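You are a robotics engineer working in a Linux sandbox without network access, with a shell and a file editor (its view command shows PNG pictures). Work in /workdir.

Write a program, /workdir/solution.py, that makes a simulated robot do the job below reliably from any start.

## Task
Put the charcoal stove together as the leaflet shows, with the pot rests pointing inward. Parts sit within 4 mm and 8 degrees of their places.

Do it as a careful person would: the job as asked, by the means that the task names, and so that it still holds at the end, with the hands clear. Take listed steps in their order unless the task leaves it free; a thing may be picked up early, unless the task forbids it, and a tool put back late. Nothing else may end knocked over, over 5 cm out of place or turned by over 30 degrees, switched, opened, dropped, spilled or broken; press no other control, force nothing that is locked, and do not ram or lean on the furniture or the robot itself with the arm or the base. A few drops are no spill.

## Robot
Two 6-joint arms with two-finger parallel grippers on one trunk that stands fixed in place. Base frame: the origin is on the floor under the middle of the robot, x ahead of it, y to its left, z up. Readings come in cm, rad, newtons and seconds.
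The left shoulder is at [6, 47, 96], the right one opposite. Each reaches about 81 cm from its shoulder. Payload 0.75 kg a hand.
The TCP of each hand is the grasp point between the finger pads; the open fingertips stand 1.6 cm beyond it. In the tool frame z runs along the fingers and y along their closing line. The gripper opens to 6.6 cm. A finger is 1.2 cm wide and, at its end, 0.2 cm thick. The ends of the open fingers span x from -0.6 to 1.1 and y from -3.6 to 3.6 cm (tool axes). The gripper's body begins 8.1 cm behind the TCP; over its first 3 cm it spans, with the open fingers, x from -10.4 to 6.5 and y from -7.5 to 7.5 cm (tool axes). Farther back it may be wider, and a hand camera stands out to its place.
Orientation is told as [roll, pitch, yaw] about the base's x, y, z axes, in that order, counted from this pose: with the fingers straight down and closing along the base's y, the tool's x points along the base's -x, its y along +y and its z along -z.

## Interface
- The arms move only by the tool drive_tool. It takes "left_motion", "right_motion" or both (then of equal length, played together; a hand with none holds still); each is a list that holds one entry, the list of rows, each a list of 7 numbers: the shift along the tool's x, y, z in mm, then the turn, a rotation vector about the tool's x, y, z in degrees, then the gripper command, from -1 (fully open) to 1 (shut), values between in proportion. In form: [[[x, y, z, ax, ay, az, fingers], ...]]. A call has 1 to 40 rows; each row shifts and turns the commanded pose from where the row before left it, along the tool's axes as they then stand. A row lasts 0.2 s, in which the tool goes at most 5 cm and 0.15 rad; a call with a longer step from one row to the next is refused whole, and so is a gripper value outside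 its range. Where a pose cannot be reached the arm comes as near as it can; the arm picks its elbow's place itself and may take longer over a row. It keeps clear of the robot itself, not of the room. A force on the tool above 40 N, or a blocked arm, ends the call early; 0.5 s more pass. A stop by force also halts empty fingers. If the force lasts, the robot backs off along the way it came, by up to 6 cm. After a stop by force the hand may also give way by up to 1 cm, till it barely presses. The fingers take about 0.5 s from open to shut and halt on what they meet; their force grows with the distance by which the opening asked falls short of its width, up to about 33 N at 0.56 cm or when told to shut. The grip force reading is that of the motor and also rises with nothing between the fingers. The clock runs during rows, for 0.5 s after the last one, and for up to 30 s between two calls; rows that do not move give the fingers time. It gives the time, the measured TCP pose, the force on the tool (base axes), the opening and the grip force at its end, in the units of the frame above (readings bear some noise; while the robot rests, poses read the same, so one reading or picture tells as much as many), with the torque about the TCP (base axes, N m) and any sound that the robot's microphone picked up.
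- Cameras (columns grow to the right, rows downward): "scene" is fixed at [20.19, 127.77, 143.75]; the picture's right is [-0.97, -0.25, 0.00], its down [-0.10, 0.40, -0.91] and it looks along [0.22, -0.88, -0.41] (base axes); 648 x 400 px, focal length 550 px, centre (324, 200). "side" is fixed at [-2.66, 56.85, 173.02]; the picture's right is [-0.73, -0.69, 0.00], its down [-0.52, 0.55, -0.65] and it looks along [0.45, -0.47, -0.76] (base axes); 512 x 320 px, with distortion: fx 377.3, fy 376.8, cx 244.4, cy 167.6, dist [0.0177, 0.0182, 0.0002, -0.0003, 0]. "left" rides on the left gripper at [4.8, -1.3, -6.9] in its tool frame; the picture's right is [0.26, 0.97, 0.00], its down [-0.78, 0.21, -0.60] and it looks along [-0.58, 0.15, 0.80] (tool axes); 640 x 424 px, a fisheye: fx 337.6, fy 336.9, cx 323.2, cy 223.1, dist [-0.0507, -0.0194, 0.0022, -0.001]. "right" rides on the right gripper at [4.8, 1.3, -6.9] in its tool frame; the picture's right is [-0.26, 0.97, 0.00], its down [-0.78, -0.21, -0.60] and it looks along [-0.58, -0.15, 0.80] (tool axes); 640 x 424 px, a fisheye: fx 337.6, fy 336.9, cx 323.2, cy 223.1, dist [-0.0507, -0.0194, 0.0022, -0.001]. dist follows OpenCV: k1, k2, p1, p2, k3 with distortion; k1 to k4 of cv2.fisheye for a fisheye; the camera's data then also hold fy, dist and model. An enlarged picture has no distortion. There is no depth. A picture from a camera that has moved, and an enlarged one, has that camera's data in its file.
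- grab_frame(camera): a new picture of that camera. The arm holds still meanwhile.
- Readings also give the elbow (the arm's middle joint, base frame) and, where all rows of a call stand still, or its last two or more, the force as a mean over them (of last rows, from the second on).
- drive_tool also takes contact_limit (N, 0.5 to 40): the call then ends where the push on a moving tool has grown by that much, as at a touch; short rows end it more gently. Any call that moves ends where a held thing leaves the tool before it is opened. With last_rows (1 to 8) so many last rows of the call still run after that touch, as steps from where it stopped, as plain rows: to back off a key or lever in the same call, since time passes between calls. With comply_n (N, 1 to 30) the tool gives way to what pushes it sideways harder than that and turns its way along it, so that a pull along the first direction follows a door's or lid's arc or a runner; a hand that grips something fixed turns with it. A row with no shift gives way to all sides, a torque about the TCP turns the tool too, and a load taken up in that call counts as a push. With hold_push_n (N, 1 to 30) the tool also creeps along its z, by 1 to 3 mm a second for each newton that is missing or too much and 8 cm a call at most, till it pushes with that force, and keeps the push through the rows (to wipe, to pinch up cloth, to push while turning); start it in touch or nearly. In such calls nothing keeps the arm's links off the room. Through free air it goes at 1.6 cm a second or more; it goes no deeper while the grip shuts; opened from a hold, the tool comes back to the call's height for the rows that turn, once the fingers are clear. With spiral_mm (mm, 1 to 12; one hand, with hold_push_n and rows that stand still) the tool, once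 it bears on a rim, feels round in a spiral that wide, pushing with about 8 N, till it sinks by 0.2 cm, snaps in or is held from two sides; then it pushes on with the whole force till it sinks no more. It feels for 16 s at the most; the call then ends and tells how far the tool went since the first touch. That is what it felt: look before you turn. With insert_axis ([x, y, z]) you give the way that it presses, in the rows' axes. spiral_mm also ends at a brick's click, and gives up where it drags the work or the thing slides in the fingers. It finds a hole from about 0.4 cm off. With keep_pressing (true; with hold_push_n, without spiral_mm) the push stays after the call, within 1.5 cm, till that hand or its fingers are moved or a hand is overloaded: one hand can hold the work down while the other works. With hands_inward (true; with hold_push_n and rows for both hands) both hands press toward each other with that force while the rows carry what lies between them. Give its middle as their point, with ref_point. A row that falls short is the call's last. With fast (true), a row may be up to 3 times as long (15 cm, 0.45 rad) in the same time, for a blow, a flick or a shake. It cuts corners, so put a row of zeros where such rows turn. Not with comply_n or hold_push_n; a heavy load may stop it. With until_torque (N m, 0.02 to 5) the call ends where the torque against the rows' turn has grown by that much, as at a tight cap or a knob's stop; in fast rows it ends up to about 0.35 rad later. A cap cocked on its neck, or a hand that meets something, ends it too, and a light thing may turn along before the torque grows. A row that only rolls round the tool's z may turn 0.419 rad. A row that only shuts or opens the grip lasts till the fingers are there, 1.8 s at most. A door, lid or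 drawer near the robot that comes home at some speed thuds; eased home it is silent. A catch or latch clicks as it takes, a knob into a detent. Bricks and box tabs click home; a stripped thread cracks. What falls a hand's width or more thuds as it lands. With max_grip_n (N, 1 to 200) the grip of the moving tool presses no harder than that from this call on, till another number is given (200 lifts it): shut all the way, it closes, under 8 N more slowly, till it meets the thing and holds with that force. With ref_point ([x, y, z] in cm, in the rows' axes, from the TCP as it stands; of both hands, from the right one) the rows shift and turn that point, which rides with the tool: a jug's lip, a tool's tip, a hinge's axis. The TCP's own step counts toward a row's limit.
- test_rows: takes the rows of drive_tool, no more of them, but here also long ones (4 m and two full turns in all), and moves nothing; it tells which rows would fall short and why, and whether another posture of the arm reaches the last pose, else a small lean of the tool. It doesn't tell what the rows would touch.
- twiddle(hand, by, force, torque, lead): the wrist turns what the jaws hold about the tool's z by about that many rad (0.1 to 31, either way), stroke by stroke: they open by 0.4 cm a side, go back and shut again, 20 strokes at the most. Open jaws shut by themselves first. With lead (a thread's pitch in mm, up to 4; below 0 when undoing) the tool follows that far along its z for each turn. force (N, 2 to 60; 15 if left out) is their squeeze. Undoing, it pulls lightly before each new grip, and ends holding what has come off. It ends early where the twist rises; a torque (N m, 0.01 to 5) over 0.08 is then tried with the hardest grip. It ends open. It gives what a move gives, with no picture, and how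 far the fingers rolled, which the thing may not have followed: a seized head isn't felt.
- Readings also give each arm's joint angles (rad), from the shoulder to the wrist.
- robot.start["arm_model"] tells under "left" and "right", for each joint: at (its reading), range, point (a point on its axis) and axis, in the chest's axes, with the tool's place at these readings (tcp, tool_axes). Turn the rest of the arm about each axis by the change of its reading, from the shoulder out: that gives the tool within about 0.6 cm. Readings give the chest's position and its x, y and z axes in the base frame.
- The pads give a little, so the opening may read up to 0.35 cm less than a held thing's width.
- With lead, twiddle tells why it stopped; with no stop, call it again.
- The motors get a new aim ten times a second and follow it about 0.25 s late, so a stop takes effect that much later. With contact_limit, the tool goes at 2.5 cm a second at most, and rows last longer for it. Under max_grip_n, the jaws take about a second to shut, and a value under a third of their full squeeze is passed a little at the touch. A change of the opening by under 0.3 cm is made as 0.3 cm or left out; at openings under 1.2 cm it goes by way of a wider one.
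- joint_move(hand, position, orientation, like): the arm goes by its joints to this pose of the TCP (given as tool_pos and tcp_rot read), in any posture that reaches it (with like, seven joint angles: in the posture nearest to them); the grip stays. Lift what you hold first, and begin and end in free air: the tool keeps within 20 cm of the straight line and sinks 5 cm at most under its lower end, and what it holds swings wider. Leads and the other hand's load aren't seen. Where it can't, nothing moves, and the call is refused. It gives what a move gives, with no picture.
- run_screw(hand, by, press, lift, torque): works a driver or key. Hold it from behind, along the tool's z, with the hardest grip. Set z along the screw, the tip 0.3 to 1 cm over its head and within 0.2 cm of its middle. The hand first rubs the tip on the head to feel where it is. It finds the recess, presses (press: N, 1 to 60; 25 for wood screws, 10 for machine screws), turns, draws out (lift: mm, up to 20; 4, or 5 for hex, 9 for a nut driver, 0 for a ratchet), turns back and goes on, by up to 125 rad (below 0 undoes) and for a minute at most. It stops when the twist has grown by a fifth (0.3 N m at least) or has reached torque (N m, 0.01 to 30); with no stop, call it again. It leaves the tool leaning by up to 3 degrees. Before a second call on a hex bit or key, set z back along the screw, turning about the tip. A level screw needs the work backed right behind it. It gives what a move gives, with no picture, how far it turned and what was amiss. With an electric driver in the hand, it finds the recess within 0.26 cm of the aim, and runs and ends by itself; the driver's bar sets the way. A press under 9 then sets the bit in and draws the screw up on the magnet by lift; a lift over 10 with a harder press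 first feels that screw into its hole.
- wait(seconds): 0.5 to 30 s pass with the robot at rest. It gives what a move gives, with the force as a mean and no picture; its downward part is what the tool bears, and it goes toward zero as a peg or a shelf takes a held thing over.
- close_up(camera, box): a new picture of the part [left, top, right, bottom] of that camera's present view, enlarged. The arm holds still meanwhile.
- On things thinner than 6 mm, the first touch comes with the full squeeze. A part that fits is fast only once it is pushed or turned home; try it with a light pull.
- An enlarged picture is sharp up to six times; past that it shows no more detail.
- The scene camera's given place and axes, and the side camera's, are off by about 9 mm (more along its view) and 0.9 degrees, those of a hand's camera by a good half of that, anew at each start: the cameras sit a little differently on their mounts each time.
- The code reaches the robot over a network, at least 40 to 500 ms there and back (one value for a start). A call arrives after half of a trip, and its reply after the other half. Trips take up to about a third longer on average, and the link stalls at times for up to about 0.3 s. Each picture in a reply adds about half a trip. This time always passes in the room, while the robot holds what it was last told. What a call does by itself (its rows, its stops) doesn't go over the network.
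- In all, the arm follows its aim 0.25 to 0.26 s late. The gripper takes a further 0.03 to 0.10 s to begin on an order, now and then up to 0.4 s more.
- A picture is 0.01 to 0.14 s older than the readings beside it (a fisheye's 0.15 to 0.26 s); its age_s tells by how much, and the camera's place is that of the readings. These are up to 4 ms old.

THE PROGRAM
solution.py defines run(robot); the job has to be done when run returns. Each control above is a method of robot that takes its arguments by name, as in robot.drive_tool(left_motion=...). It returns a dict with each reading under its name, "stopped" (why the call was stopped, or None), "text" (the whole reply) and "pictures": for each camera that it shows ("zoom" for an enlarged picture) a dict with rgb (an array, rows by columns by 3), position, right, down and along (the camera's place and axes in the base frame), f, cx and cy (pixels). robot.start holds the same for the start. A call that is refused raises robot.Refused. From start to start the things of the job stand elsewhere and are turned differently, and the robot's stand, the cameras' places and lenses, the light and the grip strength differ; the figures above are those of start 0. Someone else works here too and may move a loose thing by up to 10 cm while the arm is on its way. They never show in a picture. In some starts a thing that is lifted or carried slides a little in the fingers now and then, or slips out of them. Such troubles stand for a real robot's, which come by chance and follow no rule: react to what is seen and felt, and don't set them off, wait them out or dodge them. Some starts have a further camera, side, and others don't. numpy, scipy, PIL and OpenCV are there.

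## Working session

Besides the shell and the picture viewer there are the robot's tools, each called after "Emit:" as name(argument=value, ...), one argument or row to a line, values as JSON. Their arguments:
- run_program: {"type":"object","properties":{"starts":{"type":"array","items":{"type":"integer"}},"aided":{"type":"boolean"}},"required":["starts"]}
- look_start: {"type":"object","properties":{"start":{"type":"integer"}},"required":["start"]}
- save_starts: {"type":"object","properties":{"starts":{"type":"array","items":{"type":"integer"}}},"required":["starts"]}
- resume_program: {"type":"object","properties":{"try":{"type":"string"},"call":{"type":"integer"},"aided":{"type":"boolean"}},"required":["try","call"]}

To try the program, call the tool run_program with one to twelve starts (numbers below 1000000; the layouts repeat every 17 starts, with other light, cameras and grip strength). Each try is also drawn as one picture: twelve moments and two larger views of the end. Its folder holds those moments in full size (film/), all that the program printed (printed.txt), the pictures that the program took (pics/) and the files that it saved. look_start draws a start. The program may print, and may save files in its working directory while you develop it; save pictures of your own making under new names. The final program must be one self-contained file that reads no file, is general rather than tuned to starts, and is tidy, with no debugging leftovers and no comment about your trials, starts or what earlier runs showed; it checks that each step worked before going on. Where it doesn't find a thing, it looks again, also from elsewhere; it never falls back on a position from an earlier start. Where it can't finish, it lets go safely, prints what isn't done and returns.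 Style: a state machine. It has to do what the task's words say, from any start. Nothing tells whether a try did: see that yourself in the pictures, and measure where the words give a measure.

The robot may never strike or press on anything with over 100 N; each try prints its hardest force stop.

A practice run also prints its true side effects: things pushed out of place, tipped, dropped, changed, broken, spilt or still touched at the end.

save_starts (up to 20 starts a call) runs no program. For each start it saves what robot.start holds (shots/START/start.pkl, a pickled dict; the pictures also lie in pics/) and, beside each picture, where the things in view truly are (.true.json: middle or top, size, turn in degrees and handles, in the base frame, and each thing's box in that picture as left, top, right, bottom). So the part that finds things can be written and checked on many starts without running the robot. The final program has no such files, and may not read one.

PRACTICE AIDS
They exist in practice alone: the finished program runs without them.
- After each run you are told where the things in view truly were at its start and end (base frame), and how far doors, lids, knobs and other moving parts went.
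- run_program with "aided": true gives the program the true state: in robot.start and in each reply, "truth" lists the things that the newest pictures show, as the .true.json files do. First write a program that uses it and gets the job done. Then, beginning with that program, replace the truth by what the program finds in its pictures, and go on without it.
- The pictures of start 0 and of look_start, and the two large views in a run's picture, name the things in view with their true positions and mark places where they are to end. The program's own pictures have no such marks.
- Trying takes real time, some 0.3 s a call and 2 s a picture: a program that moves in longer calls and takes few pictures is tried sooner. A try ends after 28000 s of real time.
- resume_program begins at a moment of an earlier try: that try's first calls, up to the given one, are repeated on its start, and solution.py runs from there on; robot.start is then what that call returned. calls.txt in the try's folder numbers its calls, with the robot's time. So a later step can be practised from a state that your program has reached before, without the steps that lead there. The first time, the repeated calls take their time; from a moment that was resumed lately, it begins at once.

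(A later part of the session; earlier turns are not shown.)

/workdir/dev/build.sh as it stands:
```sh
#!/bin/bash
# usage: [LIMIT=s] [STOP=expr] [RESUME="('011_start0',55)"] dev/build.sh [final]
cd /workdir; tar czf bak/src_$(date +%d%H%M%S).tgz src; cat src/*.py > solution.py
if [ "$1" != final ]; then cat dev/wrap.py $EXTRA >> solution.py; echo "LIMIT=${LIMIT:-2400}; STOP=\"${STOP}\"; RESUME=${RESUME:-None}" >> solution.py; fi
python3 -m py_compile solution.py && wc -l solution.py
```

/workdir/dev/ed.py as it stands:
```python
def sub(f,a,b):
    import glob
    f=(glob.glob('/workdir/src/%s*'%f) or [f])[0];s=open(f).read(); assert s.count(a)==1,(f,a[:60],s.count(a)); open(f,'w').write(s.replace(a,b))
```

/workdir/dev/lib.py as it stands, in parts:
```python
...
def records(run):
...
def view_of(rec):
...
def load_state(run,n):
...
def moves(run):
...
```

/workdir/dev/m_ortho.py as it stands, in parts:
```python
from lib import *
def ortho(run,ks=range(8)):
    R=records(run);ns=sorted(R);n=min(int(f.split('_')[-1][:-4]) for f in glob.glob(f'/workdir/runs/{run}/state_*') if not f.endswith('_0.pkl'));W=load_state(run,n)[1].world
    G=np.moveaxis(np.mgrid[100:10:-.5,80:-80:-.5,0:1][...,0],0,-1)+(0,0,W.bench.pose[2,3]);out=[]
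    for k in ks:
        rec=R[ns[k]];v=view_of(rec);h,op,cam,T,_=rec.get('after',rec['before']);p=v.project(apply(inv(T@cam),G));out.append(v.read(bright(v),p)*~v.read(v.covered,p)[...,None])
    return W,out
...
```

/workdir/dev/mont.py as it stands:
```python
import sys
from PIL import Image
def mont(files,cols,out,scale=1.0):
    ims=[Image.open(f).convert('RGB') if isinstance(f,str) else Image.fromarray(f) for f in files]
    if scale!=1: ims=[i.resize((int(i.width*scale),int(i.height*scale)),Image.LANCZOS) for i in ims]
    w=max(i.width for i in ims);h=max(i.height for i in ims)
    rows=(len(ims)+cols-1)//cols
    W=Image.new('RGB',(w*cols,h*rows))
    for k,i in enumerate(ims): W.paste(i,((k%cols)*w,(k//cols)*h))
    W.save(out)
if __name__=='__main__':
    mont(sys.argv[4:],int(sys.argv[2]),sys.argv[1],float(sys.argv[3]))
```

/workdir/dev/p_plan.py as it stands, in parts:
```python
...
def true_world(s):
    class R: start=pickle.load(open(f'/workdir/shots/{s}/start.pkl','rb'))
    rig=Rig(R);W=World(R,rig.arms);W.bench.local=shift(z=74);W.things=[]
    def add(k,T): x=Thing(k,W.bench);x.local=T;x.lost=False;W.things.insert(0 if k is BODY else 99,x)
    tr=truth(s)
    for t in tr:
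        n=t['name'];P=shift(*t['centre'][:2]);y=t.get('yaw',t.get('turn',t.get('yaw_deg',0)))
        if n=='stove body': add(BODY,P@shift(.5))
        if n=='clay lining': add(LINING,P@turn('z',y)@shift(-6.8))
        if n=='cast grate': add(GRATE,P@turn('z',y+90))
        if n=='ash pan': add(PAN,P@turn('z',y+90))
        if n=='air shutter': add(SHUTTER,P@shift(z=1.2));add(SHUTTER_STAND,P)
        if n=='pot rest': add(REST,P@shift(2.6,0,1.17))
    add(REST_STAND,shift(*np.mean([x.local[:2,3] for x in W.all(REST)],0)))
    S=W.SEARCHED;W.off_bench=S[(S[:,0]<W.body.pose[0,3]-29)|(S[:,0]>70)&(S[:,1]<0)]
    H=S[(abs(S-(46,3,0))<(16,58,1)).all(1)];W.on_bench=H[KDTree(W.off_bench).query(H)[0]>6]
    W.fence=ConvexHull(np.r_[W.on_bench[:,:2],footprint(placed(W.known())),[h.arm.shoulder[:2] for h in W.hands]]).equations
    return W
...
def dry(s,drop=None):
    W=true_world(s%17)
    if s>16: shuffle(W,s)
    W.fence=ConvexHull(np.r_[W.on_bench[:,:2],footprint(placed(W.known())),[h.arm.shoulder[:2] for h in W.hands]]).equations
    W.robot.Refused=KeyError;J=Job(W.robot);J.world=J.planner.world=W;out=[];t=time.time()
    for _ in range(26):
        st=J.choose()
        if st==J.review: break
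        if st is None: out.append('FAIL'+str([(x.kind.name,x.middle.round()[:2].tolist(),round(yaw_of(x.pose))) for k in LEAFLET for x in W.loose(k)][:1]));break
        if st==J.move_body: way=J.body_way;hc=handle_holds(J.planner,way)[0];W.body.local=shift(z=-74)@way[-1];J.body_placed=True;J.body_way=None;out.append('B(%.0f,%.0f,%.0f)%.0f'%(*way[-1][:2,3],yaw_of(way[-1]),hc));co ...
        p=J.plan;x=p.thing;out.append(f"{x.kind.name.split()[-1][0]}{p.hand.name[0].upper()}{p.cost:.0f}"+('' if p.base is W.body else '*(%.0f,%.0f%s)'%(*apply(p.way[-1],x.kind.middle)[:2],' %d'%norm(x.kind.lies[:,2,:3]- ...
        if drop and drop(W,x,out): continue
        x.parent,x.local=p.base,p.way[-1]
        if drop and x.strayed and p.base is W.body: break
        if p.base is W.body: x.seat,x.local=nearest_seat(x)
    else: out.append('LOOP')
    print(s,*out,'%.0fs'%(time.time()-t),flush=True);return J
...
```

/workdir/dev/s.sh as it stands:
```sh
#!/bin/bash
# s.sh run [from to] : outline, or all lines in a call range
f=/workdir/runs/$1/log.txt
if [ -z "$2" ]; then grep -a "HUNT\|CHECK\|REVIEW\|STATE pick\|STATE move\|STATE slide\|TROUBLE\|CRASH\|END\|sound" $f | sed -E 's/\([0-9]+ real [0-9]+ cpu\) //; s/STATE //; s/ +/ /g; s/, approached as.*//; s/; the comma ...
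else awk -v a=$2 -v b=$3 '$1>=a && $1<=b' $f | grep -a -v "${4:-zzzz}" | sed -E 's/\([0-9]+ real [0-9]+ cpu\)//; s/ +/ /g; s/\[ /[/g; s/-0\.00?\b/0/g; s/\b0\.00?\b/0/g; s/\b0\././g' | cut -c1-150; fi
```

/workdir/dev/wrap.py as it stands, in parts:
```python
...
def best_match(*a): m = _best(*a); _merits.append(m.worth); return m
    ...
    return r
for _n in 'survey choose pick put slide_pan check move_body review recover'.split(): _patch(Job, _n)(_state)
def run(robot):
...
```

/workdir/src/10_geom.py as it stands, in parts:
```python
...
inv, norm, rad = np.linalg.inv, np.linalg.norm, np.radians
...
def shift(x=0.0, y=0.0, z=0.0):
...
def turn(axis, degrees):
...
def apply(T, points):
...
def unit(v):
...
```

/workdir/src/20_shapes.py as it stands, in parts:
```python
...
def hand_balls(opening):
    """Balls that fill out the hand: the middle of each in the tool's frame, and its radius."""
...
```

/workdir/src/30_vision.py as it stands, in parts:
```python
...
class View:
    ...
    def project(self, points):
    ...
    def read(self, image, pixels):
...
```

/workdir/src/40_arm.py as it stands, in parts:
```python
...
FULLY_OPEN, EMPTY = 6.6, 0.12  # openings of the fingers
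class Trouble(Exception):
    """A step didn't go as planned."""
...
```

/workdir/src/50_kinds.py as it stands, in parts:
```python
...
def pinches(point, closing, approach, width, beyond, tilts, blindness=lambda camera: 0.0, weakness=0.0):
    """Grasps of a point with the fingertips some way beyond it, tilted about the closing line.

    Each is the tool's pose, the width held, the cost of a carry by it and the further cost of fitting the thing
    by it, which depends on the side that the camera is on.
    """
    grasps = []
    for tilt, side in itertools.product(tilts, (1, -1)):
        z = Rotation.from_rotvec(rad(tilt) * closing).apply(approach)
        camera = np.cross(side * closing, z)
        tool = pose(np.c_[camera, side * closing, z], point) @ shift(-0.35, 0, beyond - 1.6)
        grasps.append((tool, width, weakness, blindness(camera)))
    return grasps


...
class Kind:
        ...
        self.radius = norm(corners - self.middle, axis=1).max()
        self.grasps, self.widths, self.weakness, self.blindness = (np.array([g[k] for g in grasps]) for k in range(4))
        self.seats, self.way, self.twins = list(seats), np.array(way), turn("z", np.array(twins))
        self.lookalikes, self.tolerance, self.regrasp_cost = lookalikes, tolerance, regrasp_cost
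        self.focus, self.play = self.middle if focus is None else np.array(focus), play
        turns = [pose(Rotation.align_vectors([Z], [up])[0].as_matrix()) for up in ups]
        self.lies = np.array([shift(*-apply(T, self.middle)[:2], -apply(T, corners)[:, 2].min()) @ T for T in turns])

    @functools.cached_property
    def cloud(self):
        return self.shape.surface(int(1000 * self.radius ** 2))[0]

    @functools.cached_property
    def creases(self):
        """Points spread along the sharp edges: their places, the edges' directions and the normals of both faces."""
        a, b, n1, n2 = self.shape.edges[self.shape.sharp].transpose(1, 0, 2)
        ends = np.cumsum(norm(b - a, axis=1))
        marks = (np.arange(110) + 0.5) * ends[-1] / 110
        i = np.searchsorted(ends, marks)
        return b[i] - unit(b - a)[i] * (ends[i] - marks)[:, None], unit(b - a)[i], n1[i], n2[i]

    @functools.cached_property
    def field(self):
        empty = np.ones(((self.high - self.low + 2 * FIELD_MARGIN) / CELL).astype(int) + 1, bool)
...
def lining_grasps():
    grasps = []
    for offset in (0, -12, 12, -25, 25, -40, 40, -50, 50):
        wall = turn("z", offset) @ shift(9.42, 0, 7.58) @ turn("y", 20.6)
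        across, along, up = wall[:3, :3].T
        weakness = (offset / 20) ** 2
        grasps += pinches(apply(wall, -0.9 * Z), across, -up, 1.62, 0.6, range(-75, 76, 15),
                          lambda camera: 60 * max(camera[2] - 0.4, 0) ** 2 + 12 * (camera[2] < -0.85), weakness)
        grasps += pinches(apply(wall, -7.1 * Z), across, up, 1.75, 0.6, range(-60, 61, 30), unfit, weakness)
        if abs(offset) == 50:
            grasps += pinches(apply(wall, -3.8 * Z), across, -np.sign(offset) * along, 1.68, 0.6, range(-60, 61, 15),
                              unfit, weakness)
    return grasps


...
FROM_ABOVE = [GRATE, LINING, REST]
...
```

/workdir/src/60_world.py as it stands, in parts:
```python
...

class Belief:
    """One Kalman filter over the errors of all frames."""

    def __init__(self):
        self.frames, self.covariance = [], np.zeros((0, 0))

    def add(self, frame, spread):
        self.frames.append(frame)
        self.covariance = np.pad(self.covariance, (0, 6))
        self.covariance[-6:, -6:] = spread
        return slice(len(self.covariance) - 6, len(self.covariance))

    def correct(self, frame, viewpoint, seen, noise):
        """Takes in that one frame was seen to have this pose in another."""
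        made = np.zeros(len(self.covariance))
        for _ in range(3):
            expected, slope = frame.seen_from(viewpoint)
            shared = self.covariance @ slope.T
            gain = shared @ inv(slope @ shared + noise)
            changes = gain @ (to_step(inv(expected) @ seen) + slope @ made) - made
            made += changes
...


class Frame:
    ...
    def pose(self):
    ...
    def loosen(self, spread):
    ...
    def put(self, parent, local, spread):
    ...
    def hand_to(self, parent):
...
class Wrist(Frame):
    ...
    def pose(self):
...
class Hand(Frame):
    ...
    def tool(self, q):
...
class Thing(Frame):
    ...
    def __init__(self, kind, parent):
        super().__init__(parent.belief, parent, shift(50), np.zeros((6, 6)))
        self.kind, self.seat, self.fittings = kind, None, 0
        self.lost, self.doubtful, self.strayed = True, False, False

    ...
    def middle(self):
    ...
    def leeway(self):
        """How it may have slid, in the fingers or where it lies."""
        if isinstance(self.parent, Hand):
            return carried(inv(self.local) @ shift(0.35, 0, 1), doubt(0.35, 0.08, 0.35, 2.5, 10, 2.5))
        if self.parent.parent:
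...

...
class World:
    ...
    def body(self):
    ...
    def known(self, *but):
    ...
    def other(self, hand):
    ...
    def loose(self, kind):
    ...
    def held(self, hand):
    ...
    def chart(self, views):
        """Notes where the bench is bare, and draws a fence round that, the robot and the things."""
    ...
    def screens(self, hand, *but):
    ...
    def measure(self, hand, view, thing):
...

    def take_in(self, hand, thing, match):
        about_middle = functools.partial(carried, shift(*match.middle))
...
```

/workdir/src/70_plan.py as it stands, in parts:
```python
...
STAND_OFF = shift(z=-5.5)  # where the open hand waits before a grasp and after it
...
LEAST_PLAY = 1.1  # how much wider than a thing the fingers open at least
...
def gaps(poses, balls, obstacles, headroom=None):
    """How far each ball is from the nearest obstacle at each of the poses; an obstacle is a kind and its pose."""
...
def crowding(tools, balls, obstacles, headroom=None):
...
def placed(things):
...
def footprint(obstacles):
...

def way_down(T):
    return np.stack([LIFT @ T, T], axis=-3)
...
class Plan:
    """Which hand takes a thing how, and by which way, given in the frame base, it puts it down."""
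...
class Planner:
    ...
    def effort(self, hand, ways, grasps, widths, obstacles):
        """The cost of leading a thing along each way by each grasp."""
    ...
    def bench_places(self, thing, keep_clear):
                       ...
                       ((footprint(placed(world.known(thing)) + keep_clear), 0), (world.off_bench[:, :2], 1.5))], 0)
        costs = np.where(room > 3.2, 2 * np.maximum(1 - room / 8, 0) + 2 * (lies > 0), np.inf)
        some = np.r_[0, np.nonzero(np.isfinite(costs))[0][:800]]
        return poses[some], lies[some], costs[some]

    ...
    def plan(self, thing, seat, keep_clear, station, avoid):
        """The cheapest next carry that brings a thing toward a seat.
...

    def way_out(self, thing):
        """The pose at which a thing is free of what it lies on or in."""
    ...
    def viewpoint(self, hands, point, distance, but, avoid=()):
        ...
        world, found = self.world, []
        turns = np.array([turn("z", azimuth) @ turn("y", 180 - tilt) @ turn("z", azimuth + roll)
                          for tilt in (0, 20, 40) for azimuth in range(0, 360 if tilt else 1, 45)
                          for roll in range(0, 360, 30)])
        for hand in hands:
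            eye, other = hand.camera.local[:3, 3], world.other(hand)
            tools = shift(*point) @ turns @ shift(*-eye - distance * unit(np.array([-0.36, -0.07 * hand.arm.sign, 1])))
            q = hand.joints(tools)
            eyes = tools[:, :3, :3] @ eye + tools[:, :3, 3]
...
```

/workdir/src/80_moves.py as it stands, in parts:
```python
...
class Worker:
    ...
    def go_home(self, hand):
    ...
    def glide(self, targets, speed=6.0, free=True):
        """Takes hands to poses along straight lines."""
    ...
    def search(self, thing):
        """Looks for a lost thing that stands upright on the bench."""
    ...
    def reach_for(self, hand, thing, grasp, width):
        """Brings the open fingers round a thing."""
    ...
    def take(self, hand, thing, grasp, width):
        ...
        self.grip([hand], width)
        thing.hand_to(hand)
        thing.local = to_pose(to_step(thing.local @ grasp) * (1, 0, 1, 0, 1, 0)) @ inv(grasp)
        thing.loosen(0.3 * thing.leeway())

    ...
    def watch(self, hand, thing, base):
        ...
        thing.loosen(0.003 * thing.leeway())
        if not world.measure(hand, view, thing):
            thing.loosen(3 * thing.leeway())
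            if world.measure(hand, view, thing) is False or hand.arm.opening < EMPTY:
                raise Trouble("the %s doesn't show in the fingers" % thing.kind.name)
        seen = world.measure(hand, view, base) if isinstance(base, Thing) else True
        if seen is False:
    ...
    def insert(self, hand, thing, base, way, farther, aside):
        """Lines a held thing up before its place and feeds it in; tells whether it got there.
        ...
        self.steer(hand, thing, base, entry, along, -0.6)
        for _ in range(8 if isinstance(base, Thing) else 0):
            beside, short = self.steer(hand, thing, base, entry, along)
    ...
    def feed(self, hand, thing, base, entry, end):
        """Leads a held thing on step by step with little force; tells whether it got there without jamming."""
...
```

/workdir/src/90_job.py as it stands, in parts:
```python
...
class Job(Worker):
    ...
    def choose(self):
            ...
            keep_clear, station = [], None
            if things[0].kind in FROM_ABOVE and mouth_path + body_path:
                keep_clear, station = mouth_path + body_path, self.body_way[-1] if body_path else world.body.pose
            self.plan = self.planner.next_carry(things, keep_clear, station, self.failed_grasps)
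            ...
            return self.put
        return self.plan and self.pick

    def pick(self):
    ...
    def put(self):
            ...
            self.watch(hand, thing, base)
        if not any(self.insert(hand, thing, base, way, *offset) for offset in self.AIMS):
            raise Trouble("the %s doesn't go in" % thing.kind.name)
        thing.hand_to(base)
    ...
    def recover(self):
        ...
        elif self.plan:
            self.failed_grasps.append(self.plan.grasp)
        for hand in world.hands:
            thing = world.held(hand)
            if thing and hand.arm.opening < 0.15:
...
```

View /workdir/pics/a.png

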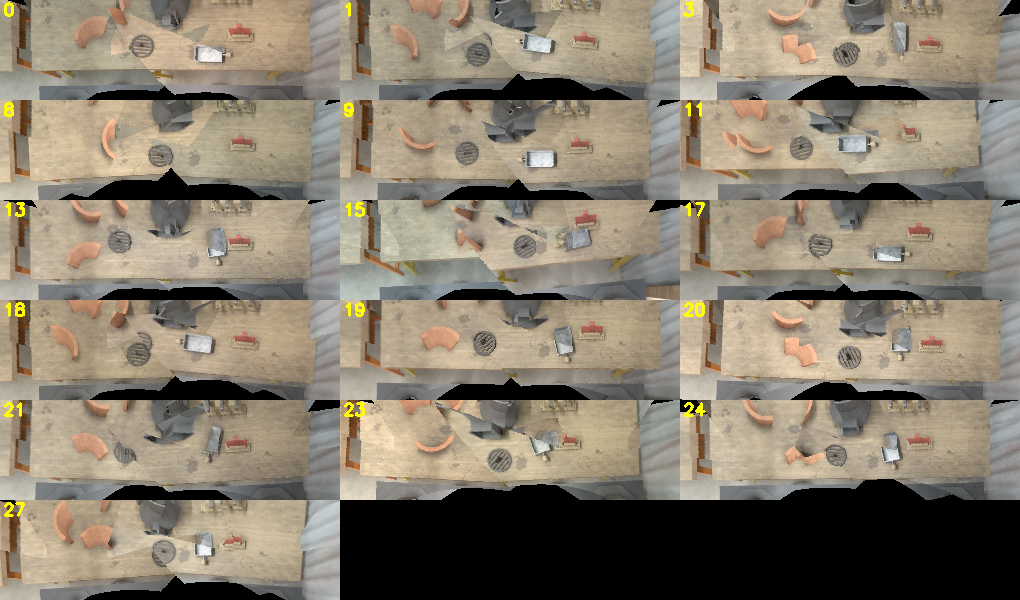

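```bash
cd /workdir/dev; cat > /tmp/e.py <<'E'
from ed import sub
sub('60','''        spots, votes = apply(self.bench.pose, self.SEARCHED), 0
        for hand, q, view in views:
            back = inv(hand.tool(q) @ hand.camera.local)
''','''        spots, votes, benches = apply(self.bench.pose, self.SEARCHED), 0, []
        for hand, q, view in views:
            back = inv(hand.tool(q) @ hand.camera.local)
            benches.append((view, back @ self.bench.pose))
''')
sub('60','''        self.off_bench = self.SEARCHED[(votes <= 0) & (KDTree(things).query(spots[:, :2])[0] > 2.5)]
''','''        off = (votes <= 0) & (KDTree(things).query(spots[:, :2])[0] > 2.5)
        for outward, ends in ((-X, (-50 * Y, 50 * Y)), (Y, (32 * X, 75 * X)), (-Y, (32 * X, 75 * X))):
            least = max(thing.middle @ outward for thing in self.known()) + 3
            off |= self.SEARCHED @ outward > bench_edge(benches, np.linspace(*ends, 100), outward, least) - 1
        self.off_bench = self.SEARCHED[off]
''')
sub('60','''def merit(view, kind''','''def bench_edge(views, line, outward, least):
    """How far outward of a line the bench ends: at the first long straight edge that the views agree on."""
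    distances, total, seen = least + np.arange(0, 45, 0.5), 0, 0
    lines = line + np.linspace(-3, 3, 9)[:, None, None] * np.linspace(-outward, outward, len(line))
    for view, bench in views:
        pixels = view.project(apply(bench, lines + distances[:, None, None, None] * outward))
        tone, shown = np.log(view.read(view.tone, pixels)), ~view.read(view.covered, pixels)
        contrast, shown = norm(tone[2:] - tone[:-2], axis=-1), shown[2:] & shown[:-2]
        strength = shown * contrast ** 2 / (contrast ** 2 + 0.12 ** 2)
        total += ndimage.maximum_filter1d(strength.sum(2).max(1), 3)
        seen += shown.sum(2).max(1)
    score = total / (seen + 50)
    if DEBUG: print(*['%.1f:%.2f' % (distances[k + 1], score[k]) for k in np.nonzero((score == ndimage.maximum_filter1d(score, 7)) & (score > .35*score.max()))[0]][:5], end=' -> ')
    return distances[1 + np.argmax(score > 0.75 * score.max())]


def merit(view, kind''')
sub('60','np.mgrid[22:82:1.5, -60:72:1.5, 0:1]','np.mgrid[19:82:1.5, -66:75:1.5, 0:1]')
E
./py /tmp/e.py; cat > m_edge.py <<'E'
import lib
from lib import *
lib.DEBUG=1;_e=bench_edge
def e(*a): r=_e(*a);print('%.1f |'%r,end=' ');return r
lib.bench_edge=e
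seen={}
for run in sorted(glob.glob('/workdir/runs/02[2-9]*/views.pkl')): run=run.split('/')[-2];seen[int(run.split('start')[1])]=run
for s,run in sorted(seen.items()):
    ns=[int(f.split('_')[-1][:-4]) for f in glob.glob(f'/workdir/runs/{run}/state_*') if not f.endswith('_0.pkl')]
    if not ns: continue
    try: W=load_state(run,min(ns))[1].world
    except Exception as x: print(run,x);continue
    R=records(run);M=moves(run);V=[]
    for n in sorted(R)[:8]:
        h=[h for h in W.hands if h.name==R[n]['before'][0]][0];V.append((h,[m[6] for m in M if m[0]<n and m[1]==h.name][-1],view_of(R[n])))
    print(s,(W.body.pose[:2,3]-(34,0)).round(),end=' ');W.chart(V);print()
E
./py m_edge.py | sed 's/0\.\([0-9][0-9]\)/.\1/g'
```

```text
3 [21. -6.] -26.8:.41 -21.3:.69 -> -23.3 | 35.7:.28 56.2:.32 64.2:.79 71.7:.76 -> 62.7 | 46.3:.40 55.3:.28 58.8:.27 65.3:.25 76.8:.62 -> 74.8 | 
8 [20. -1.] -20.7:.66 -> -22.7 | 41.8:.29 43.8:.30 69.8:.79 75.8:.81 78.8:.78 -> 68.3 | 41.7:.41 49.7:.28 70.7:.69 -> 69.2 | 
11 [26.  5.] -25.9:.78 -18.4:.56 -> -27.4 | 52.6:.30 55.6:.28 74.6:.75 75.1:.75 81.1:.79 -> 74.1 | 36.5:.37 65.5:.76 -> 64.5 | 
15 [30. -5.] -35.4:.41 -29.9:.79 -24.4:.36 -17.4:.62 -> -31.4 | 41.3:.28 55.3:.30 58.3:.29 65.3:.75 71.8:.74 -> 63.8 | 45.3:.42 51.8:.21 74.3:.57 74.8:.57 75.3:.57 -> 73.8 | 
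17 [25.  0.] -24.9:.78 -16.4:.61 -> -26.4 | 47.9:.40 50.4:.35 70.9:.79 77.4:.76 -> 69.4 | 40.7:.41 69.7:.67 -> 68.2 | 
18 [20.  1.] -28.4:.38 -20.9:.67 -17.4:.58 -> -22.9 | 54.9:.32 65.4:.31 71.4:.81 77.9:.78 80.4:.75 -> 70.4 | 40.4:.41 47.9:.24 50.4:.23 69.4:.64 -> 68.4 | 
19 [26. -5.] -33.0:.38 -26.0:.78 -18.0:.54 -> -27.5 | 39.9:.35 57.9:.29 64.9:.81 65.4:.81 72.4:.77 -> 63.9 | 46.4:.41 55.4:.27 59.4:.23 59.9:.23 65.4:.26 -> 73.9 | 
20 [21. -7.] -27.2:.40 -21.2:.72 -> -22.7 | 34.8:.30 56.3:.33 63.8:.79 71.3:.78 -> 62.3 | 46.5:.39 55.5:.27 65.5:.23 77.0:.62 -> 75.5 | 
21 [20.  0.] -30.8:.41 -21.3:.68 -17.3:.62 -> -22.8 | 45.5:.37 50.5:.31 70.0:.78 76.0:.79 79.5:.72 -> 68.5 | 41.1:.39 49.6:.24 70.1:.67 -> 68.6 | 
23 [21.  5.] -27.7:.41 -21.2:.71 -> -23.2 | 52.2:.35 75.7:.77 80.7:.79 84.7:.74 -> 74.2 | 36.0:.40 39.5:.29 43.5:.27 65.0:.75 -> 64.0 | 
24 [21.  1.] -27.1:.39 -21.6:.66 -18.6:.61 -> -23.1 | 51.7:.31 70.7:.74 77.7:.73 -> 69.2 | 40.7:.39 46.7:.23 51.7:.23 69.7:.65 -> 68.2 | 
27 [19.  5.] -25.8:.37 -20.3:.66 -16.8:.54 -> -22.3 | 56.7:.33 76.2:.74 81.7:.77 85.2:.71 -> 74.2 | 35.3:.36 64.3:.75 64.8:.75 -> 63.3 | 
```

```bash
cd /workdir; sed -i '/if DEBUG: print/d; s/outward, least) - 1$/outward, least)/; s/score > 0.75 \* score.max/score > 0.82 * score.max/' src/60_world.py; dev/s.sh 025_start19 248 251 'see l body\|see l grate'; dev/s.sh 025_start19 268 283 'see l grate' | head -50; dev/py show.py 025_start19 3 0.7 270 274 276 278 284 286
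```

```text
248 421s see l lining True [.84] [.01 0 .01|.1 0 0] 
248 421s off beside .05 short 0
249 423s fingers [('l', 0, 1.82, 21.1)]
250 426s !! drive_tool left [40.58, 38.39, 85.99] [-.258, .478, 0, 2.068, 1.089, 1.323, -2.164] stopped in row 6 (left hand): the held thing left the 
251 427s TROUBLE stopped in row 6 (left hand): the held thing left the tool; the commanded pose is now the measured one
251 427s STATE recover 
251 427s STATE check 
268 479s fingers [('l', 0, 1.75, 21.1)]
269 481s move l [44.8 43.7 82.5] err [-.36 -.16 -.28] F [2. -. -7.]
270 481s see l lining True [.67] [-.30 -.20 .11|-1.3 -.4 -2.9] grip[.02 -.04 .12|3.1 -.5 .9]
270 481s STATE put 
271 490s move l [42.6 1.4 99.5] err [-.15 -.03 -.33] F [-. -1. -1.]
272 490s see l lining True [.62 .79] [.70 .47 -.65|4.6 3.5 6.8] grip[-.01 .09 .14|-4.8 2.4 -2.1]
272 490s see l body None [] [0 0 0|0 0 0] 
273 492s move l [43.1 1.6 98.5] err [.19 .18 -.29] F [2. -3. -5.]
274 492s see l lining True [.45 .78] [-1.91 .87 -1.80|14.0 14.5 -7.9] grip[.20 .09 .25|-4.8 24.1 -1.7]
274 492s see l body None [] [0 0 0|0 0 0] 
274 492s off beside 3.67 short -1.42
275 495s move l [42.4 1.3 98.3] err [-.07 -.22 .23] F [1. -1. -2.]
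276 495s see l lining True [.24 .66] [-2.22 1.23 -2.46|18.1 16.6 -7.6] grip[.71 .09 .19|-6.8 49.7 -.1]
276 495s see l body None [] [0 0 0|0 0 0] 
276 495s off beside 4.52 short -2.11
277 498s move l [42.2 1.8 98.5] err [-. .1 .48] F [-3. 5. 1.]
278 498s see l lining False [.32 .34] [0 0 0|0 0 0] grip[.71 .09 .19|-6.8 49.7 -.1]
278 498s see l lining False [.34 .33] [0 0 0|0 0 0] grip[.71 .09 .19|-6.8 49.7 -.1]
278 498s TROUBLE the lining doesn't show in the fingers
278 498s STATE recover 
279 500s move l [42.1 1.8 102.1] err [-.05 .01 -.37] F [2. -5. -8.]
279 500s STATE check 
279 500s STATE choose 
279 500s STATE put 
281 516s !! drive_tool left [33.19, 32.57, 101.18] [.805, .309, 0, 1.621, -.565, 2.032, -2.601] stopped in row 19 (left hand): the held thing left the
281 516s !! sound thud
282 517s !! sound crash
282 517s TROUBLE stopped in row 19 (left hand): the held thing left the tool; the commanded pose is now the measured one
282 517s STATE recover 
282 517s STATE check 
283 520s move l [46.6 30.9 99.7] err [.23 .06 -.05] F [-5. 2. -1.]
```

View /workdir/pics/a.png

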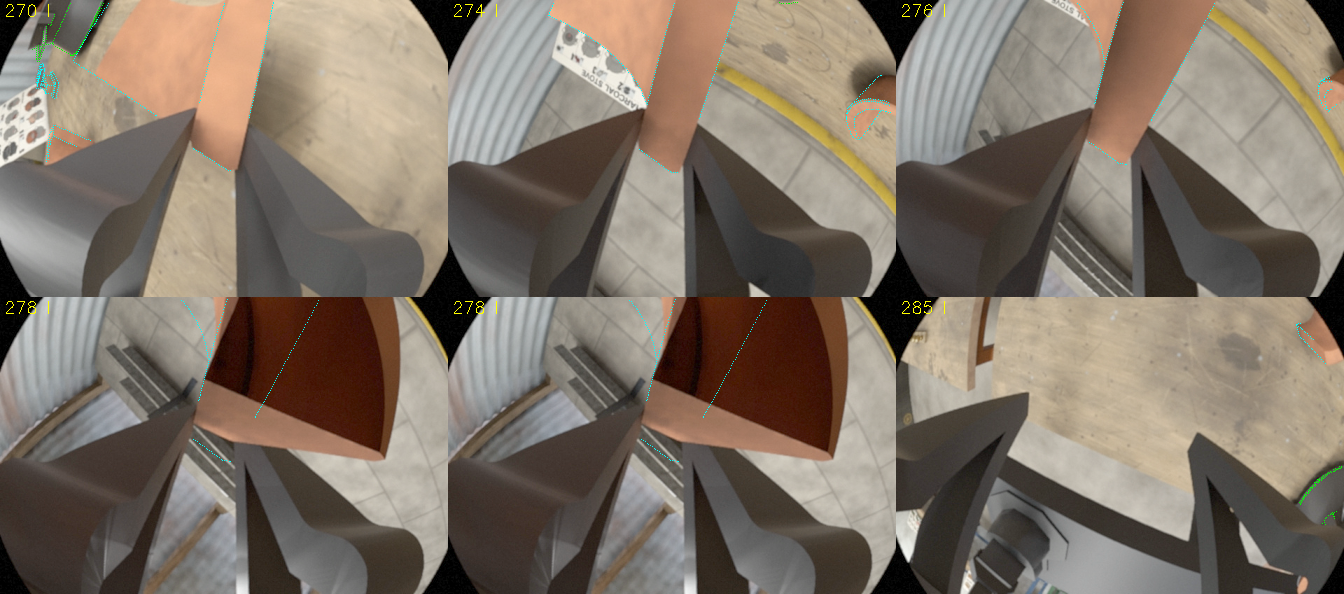

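```bash
cd /workdir/dev; cat > g_hold.py <<'E'
import re,glob,sys
for f in sorted(glob.glob('/workdir/runs/%s*/log.txt'%sys.argv[1])):
    L=open(f,errors='ignore').read().split('STATE pick')[1:];out=[]
    for b in L:
        head=b.split('\n')[0]
        if sys.argv[2] not in head: continue
        b=b.split('STATE check')[0]
        g=re.search(r"fingers \[\('.', 0.0, ([\d.]+), ([\d.]+)",b);t=re.search(r'tilt (\d+) \[(.*)\]',head)
        G=[list(map(float,x.replace('|',' ').split())) for x in re.findall(r'grip\[(.*?)\]',b)]
        if g: out.append('t%s y%s w%s %s%s'%(t[1],t[2].split()[1],g[1],'%.0f>%.0f'%(G[0][4],max((x[4] for x in G),key=abs)) if G else '-',' OUT' if 'left the tool' in b else ''));F=g[2]
    if out: print(f.split('/')[-2].replace('_start',':'),F,' | '.join(out))
E
./py g_hold.py '02[2-9]' lining; ./py slides.py 025
```

```text
022:11 33.2 t21 y-2.3 w1.77 -0>-0 | t25 y1.9 w1.8 -0>-0 | t21 y-4.3 w1.65 -0>-13
022:17 28.1 t21 y-0.4 w1.64 -0>-0 OUT | t21 y0.4 w1.64 0>0 | t36 y-2.2 w1.81 -1>-1 | t59 y6.4 w1.67 -3>5
022:18 25.1 t21 y-0.4 w1.64 0>0 | t36 y-2.2 w1.81 0>0 | t62 y4.6 w1.69 0>0
022:3 23.6 t21 y-0.4 w1.63 -0>-0 | t25 y3.9 w1.63 0>4 | t62 y-4.6 w1.69 1>3
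022:8 29.1 t21 y-0.4 w1.65 -0>0 | t36 y-0.8 w1.65 0>0 | t25 y-2.5 w1.78 2>3 | t62 y4.6 w1.67 -0>-0
023:19 20.9 t21 y-0.4 w1.65 2>2 | t25 y-0.1 w1.65 1>1
023:20 30.1 t21 y-0.4 w1.63 -0>-0 | t21 y-0.4 w1.63 -0>-0
023:21 28.0 t21 y-0.4 w1.63 -0>-0 | t21 y-0.4 w1.63 - OUT
023:23 26.0 t36 y-2.2 w1.81 -0>-0 | t25 y2.5 w1.78 -0>-0
023:24 32.7 t21 y-0.4 w1.64 -0>-0 | t21 y0.4 w1.64 -0>-0
023:27 19.8 t21 y-0.4 w1.65 -0>-0 | t25 y-0.6 w1.65 0>0
024:23 25.6 t21 y2.3 w1.78 -0>-0 | t48 y-6.6 w1.74 1>1 | t56 y6.6 w1.66 -0>-2 | t36 y-2.2 w1.81 -0>-0 | t62 y4.6 w1.66 0>0
024:24 32.9 t21 y1.6 w1.77 -0>-0 | t43 y-7.7 w1.69 -2>-3 | t21 y2.3 w1.77 0>0 | t36 y-2.2 w1.79 0>0 | t62 y4.6 w1.66 -0>-0
025:19 21.1 t21 y1.6 w1.8 0>0 | t62 y2.6 w1.82 - OUT | t47 y7.6 w1.75 -0>50
025:20 30.0 t21 y2.3 w1.78 -0>-1 | t49 y0.5 w1.63 -0>-0 | t36 y-6.6 w1.63 -2>-3
025:21 27.9 t21 y2.3 w1.78 -0>-4 | t49 y0.5 w1.63 -0>-0 | t62 y-4.6 w1.68 0>0
025:23 26.0 t21 y2.3 w1.78 -0>-0 | t36 y-2.2 w1.81 1>1 | t62 y4.6 w1.66 -0>0
025:27 19.9 t21 y-1.6 w1.8 0>0 | t49 y0.5 w1.65 -0>-0 | t62 y-4.6 w1.69 1>1
025_start15 3 picks

025_start19 6 picks
   251 +4s OUT
   272 +11s lining [-0.0, 0.1, 0.0, -7.9, 2.9, -3.0]
   274 +13s lining [0.2, 0.0, 0.1, 0.0, 21.7, 0.4]
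   276 +16s lining [0.5, 0.0, -0.1, -2.0, 25.6, 1.6]
   282 +38s OUT
025_start20 10 picks
   53 +18s grate [-0.0, -0.0, 0.6, -0.2, 0.2, -0.1]
   140 +8s shutter [0.1, -0.0, 0.6, -0.6, -0.2, 0.0]
   386 +2s pot rest [0.3, -0.0, -0.2, -0.8, 1.2, -0.5]
   388 +11s pot rest [0.0, 0.0, 0.5, 0.8, 7.6, 0.2]
025_start21 9 picks
   177 +13s grate [0.1, -0.0, 0.3, -0.4, -0.5, -0.3]
   352 +2s pot rest [0.2, -0.0, -0.2, -1.1, 0.2, -0.5]
   358 +14s pot rest [-0.4, 0.0, 0.1, 1.5, 5.8, 1.1]
025_start23 11 picks

025_start27 10 picks
```

```bash
cd /workdir/dev; cat > /tmp/e.py <<'E'
from ed import sub
sub('50','''    grasps = []
    for offset in (0, -12, 12, -25, 25, -40, 40, -50, 50):
''','''    """Held near an end, a lining swings down in the fingers if it is kept upright for long."""
    def blindness(camera):
        return 60 * max(camera[2] - 0.4, 0) ** 2 + 12 * (camera[2] < -0.85)

    grasps = []
    for offset in (0, -5, 5, -18, 18, -25, 25, -41, 41, -50, 50):
''')
sub('50','''                          lambda camera: 60 * max(camera[2] - 0.4, 0) ** 2 + 12 * (camera[2] < -0.85), weakness)''','''                          blindness if abs(offset) < 30 else unfit, weakness)''')
sub('70','''        costs = np.where(room > 3.2, 2 * np.maximum(1 - room / 8, 0) + 2 * (lies > 0), np.inf)
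''','''        costs = np.where(room > 3.2, 2 * np.maximum(1 - room / 8, 0) + 2 * (lies > 0), np.inf)
        costs += 0.04 * norm(points.mean(1) - thing.middle[:2], axis=1)
''')
sub('70','''        turns = np.array([turn("z", azimuth) @ turn("y", 180 - tilt) @ turn("z", azimuth + roll)
                          for tilt in (0, 20, 40) for azimuth in range(0, 360 if tilt else 1, 45)
                          for roll in range(0, 360, 30)])
''','')
sub('70','''            tools = shift(*point) @ turns @ shift(*-eye - distance * unit(np.array([-0.36, -0.07 * hand.arm.sign, 1])))
''','''            sight = distance * unit(np.array([-0.36, -0.07 * hand.arm.sign, 1]))
            tools = shift(*point) @ leanings(0, 20, 40) @ shift(*-eye - sight)
''')
sub('70','''def way_down(T):''','''@functools.cache
def leanings(*tilts):
    """Turns of the tool with the fingers tilted by so much from straight down."""
    return np.array([turn("z", azimuth) @ turn("y", 180 - tilt) @ turn("z", azimuth + roll) for tilt in tilts
                     for azimuth in range(0, 360 if tilt else 1, 45) for roll in range(0, 360, 30)])


def way_down(T):''')
sub('70','''    def way_out(self, thing):''','''    def shove(self, thing):
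        """A plan for the fingertips to push a thing toward open bench, where it can be grasped."""
        world, plans, balls = self.world, [], hand_balls(LEAST_PLAY)
        obstacles, points = placed(world.known(thing)), apply(thing.pose, thing.kind.points)
        top = points[points[:, 2] > points[:, 2].max() - 0.5].mean(0) - 0.5 * Z
        taken, bench = KDTree(footprint(obstacles)), KDTree(world.on_bench[:, :2])
        for push, back in itertools.product(turn("z", np.arange(0, 360, 20))[:, :3, 0], (2.2, 4)):
            moves = np.array([shift(*length * push) for length in (back + 6, 5, 2, 0)])
            room = gaps(moves, np.pad(points, ((0, 0), (0, 1))), obstacles).min(1)
            if room.min() < min(room[-1] - 0.2, 0.5) or room[:-1].min() < 0.2:
                continue
            end = (top + 6 * push)[:2]
            tools = shift(*top - back * push) @ leanings(0, 20, 40, 55) @ shift(-0.35, 0, -1.6)
            drawback = (np.maximum(*(crowding(T, balls, placed([thing])) for T in (tools, tools @ STAND_OFF)))
                        + 1.5 * (bench.query(end)[0] - min(taken.query(end)[0], 10)))
            for hand in world.hands:
                cost = drawback + self.effort(hand, moves[None], tools, np.zeros(len(tools)), obstacles)[0]
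                plans.append(Plan(cost.min(), thing, hand, inv(thing.pose) @ tools[cost.argmin()], 0, world.bench,
                                  inv(world.bench.pose) @ moves[:1] @ thing.pose))
        return min((plan for plan in plans if np.isfinite(plan.cost)), key=lambda plan: plan.cost, default=None)

    def way_out(self, thing):''')
sub('60','''    def take_in(self, hand, thing, match):''','''    def find_swung(self, hand, view, thing):
        """Looks for a held thing that has swung far round in the fingers."""
        swings = PINCH @ turn("y", np.arange(-135, 136, 15)) @ inv(PINCH)
        match = max((best_match(view, thing.kind.shape, guess, thing.leeway(), self.screens(hand, thing), 2)
                     for guess in inv(hand.camera.local) @ swings @ thing.local),
                    key=lambda match: match.worth * (match.length > 300))
        found = match.worth > 0.65 and match.length > 300
        if found:
            thing.put(hand, hand.camera.local @ match.pose, thing.leeway())
            self.take_in(hand, thing, match)
        return found

    def take_in(self, hand, thing, match):''')
sub('60','inv(self.local) @ shift(0.35, 0, 1), doubt','inv(self.local) @ PINCH, doubt')
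sub('60','''class Belief:''','''PINCH = shift(0.35, 0, 1)  # where the pads press, in the tool's frame


class Belief:''')
sub('60','self.kind, self.seat, self.fittings = kind, None, 0','self.kind, self.seat, self.fittings, self.setbacks = kind, None, 0, 0')
sub('80','''        if not world.measure(hand, view, thing):
            thing.loosen(3 * thing.leeway())
            if world.measure(hand, view, thing) is False or hand.arm.opening < EMPTY:
                raise Trouble("the %s doesn't show in the fingers" % thing.kind.name)
''','''        if hand.arm.opening < EMPTY:
            raise Trouble("the %s has left the fingers" % thing.kind.name)
        if not world.measure(hand, view, thing):
            thing.loosen(3 * thing.leeway())
            unseen = world.measure(hand, view, thing) is False and not world.find_swung(hand, view, thing)
            if unseen and base is world.body:
                raise Trouble("the %s doesn't show in the fingers" % thing.kind.name)
''')
sub('80','range(8 if isinstance(base, Thing) else 0)','range(8)')
sub('80','''        thing.hand_to(hand)
''','''        thing.hand_to(hand)
        thing.setbacks = 0
''')
sub('90','''        if not any(self.insert(hand, thing, base, way, *offset) for offset in self.AIMS):
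''','''        if base is self.world.bench:
            self.feed(hand, thing, base, shift(z=0.9) @ way[-1], way[-1])
        elif not any(self.insert(hand, thing, base, way, *offset) for offset in self.AIMS):
''')
sub('90','''            if things[0].kind in FROM_ABOVE and mouth_path + body_path:
''','''            if things[0].kind in FROM_ABOVE and mouth_path + body_path or held and held[0].setbacks > 1:
''')
sub('90','''        return self.plan and self.pick
''','''        awkward = (urgent + strays + world.loose(kind))[0]
        if self.plan is None or awkward is self.plan.thing and awkward.strayed and awkward.setbacks > 2:
            shove = self.planner.shove(awkward)
            if shove:
                self.plan = shove
                return self.shove
        return self.plan and self.pick

    def shove(self):
        """Pushes a thing that can't be grasped where it lies a little way along."""
        thing, hand, grasp = self.plan.thing, self.plan.hand, self.plan.grasp
        self.go_home(self.world.other(hand))
        stroke = (self.plan.base.pose @ self.plan.way[0] - thing.pose)[:2, 3]
        self.reach_for(hand, thing, grasp, 0)
        thing.hand_to(self.world.bench)
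        thing.local, thing.setbacks = shift(*stroke / 2) @ thing.local, 0
        thing.lost = thing.doubtful = True
        self.glide({hand: shift(*stroke) @ hand.pose}, 4, False)
        self.glide({hand: shift(*-unit(stroke)) @ hand.pose @ STAND_OFF})
        return self.check
''')
sub('90','''            self.failed_grasps.append(self.plan.grasp)
''','''            self.failed_grasps.append(self.plan.grasp)
            self.plan.thing.setbacks += 1
''')
E
./py /tmp/e.py; sed -i "s/'survey choose pick put/'survey choose shove pick put/" wrap.py; sed -i 's/STATE pick\\|/STATE shove\\|STATE pick\\|/' s.sh
sed -i 's/W.body.pose\[0,3\]-29)/W.body.pose[0,3]-32.5)/; s/t=time.time()$/t=time.time()/; s/^        p=J.plan;x=p.thing;out/        if st==J.shove: p=J.plan;p.thing.local=blend(p.thing.local,p.way[0],.7);out.append("SHOVE%.0f"%p.cost);continue\n&/' p_plan.py; cat p_drop.py; (./py p_plan.py $(seq 0 2 16) > /tmp/a.txt 2>&1 & ./py p_plan.py $(seq 1 2 16) > /tmp/b.txt 2>&1; wait; sort -n /tmp/a.txt /tmp/b.txt)
```

```text
from p_plan import *
K=eval(sys.argv[1])
def mk(s):
    r=np.random.default_rng(s);n=[r.integers(len(K.seats))]
    def drop(W,x,out):
        if x.kind is not K: return
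        n[0]-=1
        if n[0]!=-1: return
        for _ in range(300):
            k=1 if K is LINING else r.choice([1,2,2,3,3,4]) if K is REST else r.integers(len(K.lies));f=r.uniform(0,1)**2
            T=shift(*(x.middle*(1-f)+f*W.body.middle)[:2]+r.normal(size=2)*6)@turn('z',r.uniform(0,360))@[*K.lies,shift(2.5,0,6.4)@turn('x',180)][k];p=apply(T,K.points)[:,:2]
            d=KDTree(footprint(placed(W.known(x)))).query(p)[0].min()
            if d>.2 and p[:,0].min()>27: break
        x.parent,x.local,x.strayed=W.bench,T,True;out[:]=['lie%d (%.0f,%.0f) gap%.1f'%(k,*x.middle[:2],d)];return True
    return drop
for s in map(int,sys.argv[2:]): dry(s%17,mk(s))
0 pR0 sR1 gL8*(37,20 0) B(38,-4,36)5 gL0 lL3 lL4 lL9 rR0 rR1 rR3 9s
1 pR0 sR1 B(36,-4,36)1 gL0 lL3 lL4 lL7 rR0 rR0 rR2 6s
2 pR2 sR1 B(38,-6,-45)3 gL2 lL3 lL5 lL7 rR0 rR1 rR3 7s
3 gL9*(40,18 0) pR1 sR1 B(36,-4,36)1 gL0 lL3 lL6 lL14*(44,30 0) lL7 rR0 rR1 rR2 13s
4 pR0 sR1 B(36,-4,-45)1 gL1 lL3 lL5 lL7 rR0 rR1 rR2 7s
5 gR10*(44,-54 0) pR0 sR1 B(38,-6,-45)1 gR0 lL3 lL5 lL9 rR0 rR1 rR2 7s
6 gL9*(31,21 0) pR2 sR1 B(36,-4,36)1 gL0 lL3 lL4 lL7 rR0 rR0 rR2 9s
7 gL9*(32,48 0) pR2 sR1 B(36,-2,36)1 gL0 lL3 lL4 lL7 rR0 rR2 rR3 8s
8 gL9*(31,18 0) pR15*(54,-54 0) pR0 sR1 B(36,-4,36)1 gL2 lL3 lL4 lL15*(61,42 0) lL7 rR0 rR0 rR2 12s
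9 pR0 sR1 B(36,-4,36)1 gL0 lL3 lL4 lL7 rR0 rR0 rR2 9s
10 gR9*(34,-50 0) pR1 sR1 B(36,-8,-45)2 gR0 lL3 lL5 lL7 rR0 rR1 rR1 7s
11 pR1 sR3 B(38,-4,36)3 gL0 lL3 lL4 lL9 rR0 rR1 rR3 9s
12 pR1 sR1 B(36,-6,-45)1 gL1 lL3 lL5 lL8 rR0 rR0 rR1 9s
13 pR1 sR1 B(36,-4,36)1 gL0 lL3 lL4 lL7 rR0 rR0 rR2 7s
14 gL10*(37,20 0) pR5 sR1 B(36,-8,-45)1 gL2 lL3 lL5 lL12*(31,15 0) lR3 rR0 rR0 rR1 10s
15 gR10*(56,-54 0) pR0 sR1 B(44,-8,-54)13 gR0 lL7 lL7 lL13*(60,18 0) lL3 rR2 rR3 rR6 10s
16 gL9*(40,26 0) pR1 sR3 B(38,-4,-45)8 gL1 lL3 lL5 lL11 rR0 rR2 rR3 12s
```

```bash
cd /workdir/dev; (T=550 ./py p_drop.py SHUTTER $(seq 0 23) > /tmp/a.txt 2>&1 & T=550 ./py p_drop.py LINING $(seq 0 16) > /tmp/b.txt 2>&1; wait; cat /tmp/a.txt /tmp/b.txt | cut -c1-130)
```

```text
0 lie1 (46,-20) gap4.7 sR2 3s
1 lie0 (37,-13) gap4.9 sR18*(34,-15 0) sR2 3s
2 lie0 (49,-17) gap0.2 sR2 3s
3 lie0 (44,-18) gap1.2 SHOVE-6 sR18*(36,-22 0) sR2 5s
4 lie1 (66,-13) gap3.4 FAIL[('shutter', [66.0, -13.0], -26)] 4s
5 lie1 (49,-21) gap0.9 sR25*(38,-24 1) sR2 4s
6 lie1 (43,-17) gap2.6 sR11 3s
7 lie1 (44,-30) gap0.3 sR4 3s
8 lie0 (34,-24) gap0.8 sR13 4s
9 lie1 (44,-15) gap2.4 sR22*(38,-18 1) sR2 4s
10 lie1 (42,-24) gap0.2 sR26*(36,-12 1) sR2 4s
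11 lie1 (34,-27) gap0.7 sR2 3s
12 lie0 (40,-46) gap2.0 sR4 3s
13 lie1 (45,-14) gap0.7 SHOVE-2 sR24*(38,-18 1) sR2 4s
14 lie1 (42,-21) gap3.5 sR2 4s
15 lie1 (49,-22) gap6.6 sR4 2s
16 lie1 (53,-13) gap1.9 SHOVE-6 sR3 4s
0 lie0 (57,-14) gap0.3 FAIL[('shutter', [57.0, -14.0], -141)] 4s
1 lie0 (40,-20) gap4.1 sR4 3s
2 lie1 (56,-22) gap0.5 SHOVE6 sR20*(40,-21 1) sR2 5s
3 lie1 (45,-29) gap2.2 sR26*(34,-21 1) sR2 4s
4 lie1 (41,-44) gap0.4 sR4 3s
5 lie0 (40,-30) gap0.6 sR23*(36,-22 0) sR2 4s
6 lie0 (44,-9) gap1.9 sR22*(36,-12 0) sR2 4s
0 lie1 (45,38) gap24.8 lL22*(48,39 0) lL8 10s
1 lie1 (48,37) gap5.3 lL18*(50,34 0) lL4 7s
2 lie1 (59,-2) gap3.8 lR26*(34,-30 0) lR2 7s
3 lie1 (48,27) gap16.3 lL20*(44,30 0) lL7 13s
4 lie1 (64,20) gap18.6 lL21*(61,32 0) lL7 8s
5 lie1 (49,25) gap13.8 lL20*(46,26 0) lL7 8s
6 lie1 (39,26) gap14.3 lL35*(40,34 1) lL17*(37,36 0) lL4 14s
7 lie1 (32,25) gap7.5 lL20*(36,26 0) lL7 9s
8 lie1 (53,37) gap27.9 lL20*(54,32 0) lL7 13s
9 lie1 (50,39) gap6.7 lL19*(46,40 0) lL4 12s
10 lie1 (55,32) gap23.6 lL20*(54,32 0) lL7 8s
11 lie1 (43,31) gap4.9 lL16*(43,30 0) lL3 11s
12 lie1 (43,9) gap0.3 lL19*(36,26 0) lL5 12s
13 lie1 (52,30) gap19.6 lL21*(44,30 0) lL7 8s
14 lie1 (42,16) gap6.6 lL20*(49,14 0) lL3 13s
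15 lie1 (66,22) gap16.7 lL18*(61,27 0) lL3 11s
16 lie1 (51,51) gap15.3 lL19*(52,52 0) lL5 12s
```

```bash
cd /workdir; LIMIT=3600 dev/build.sh
```

```text
2459 solution.py
```

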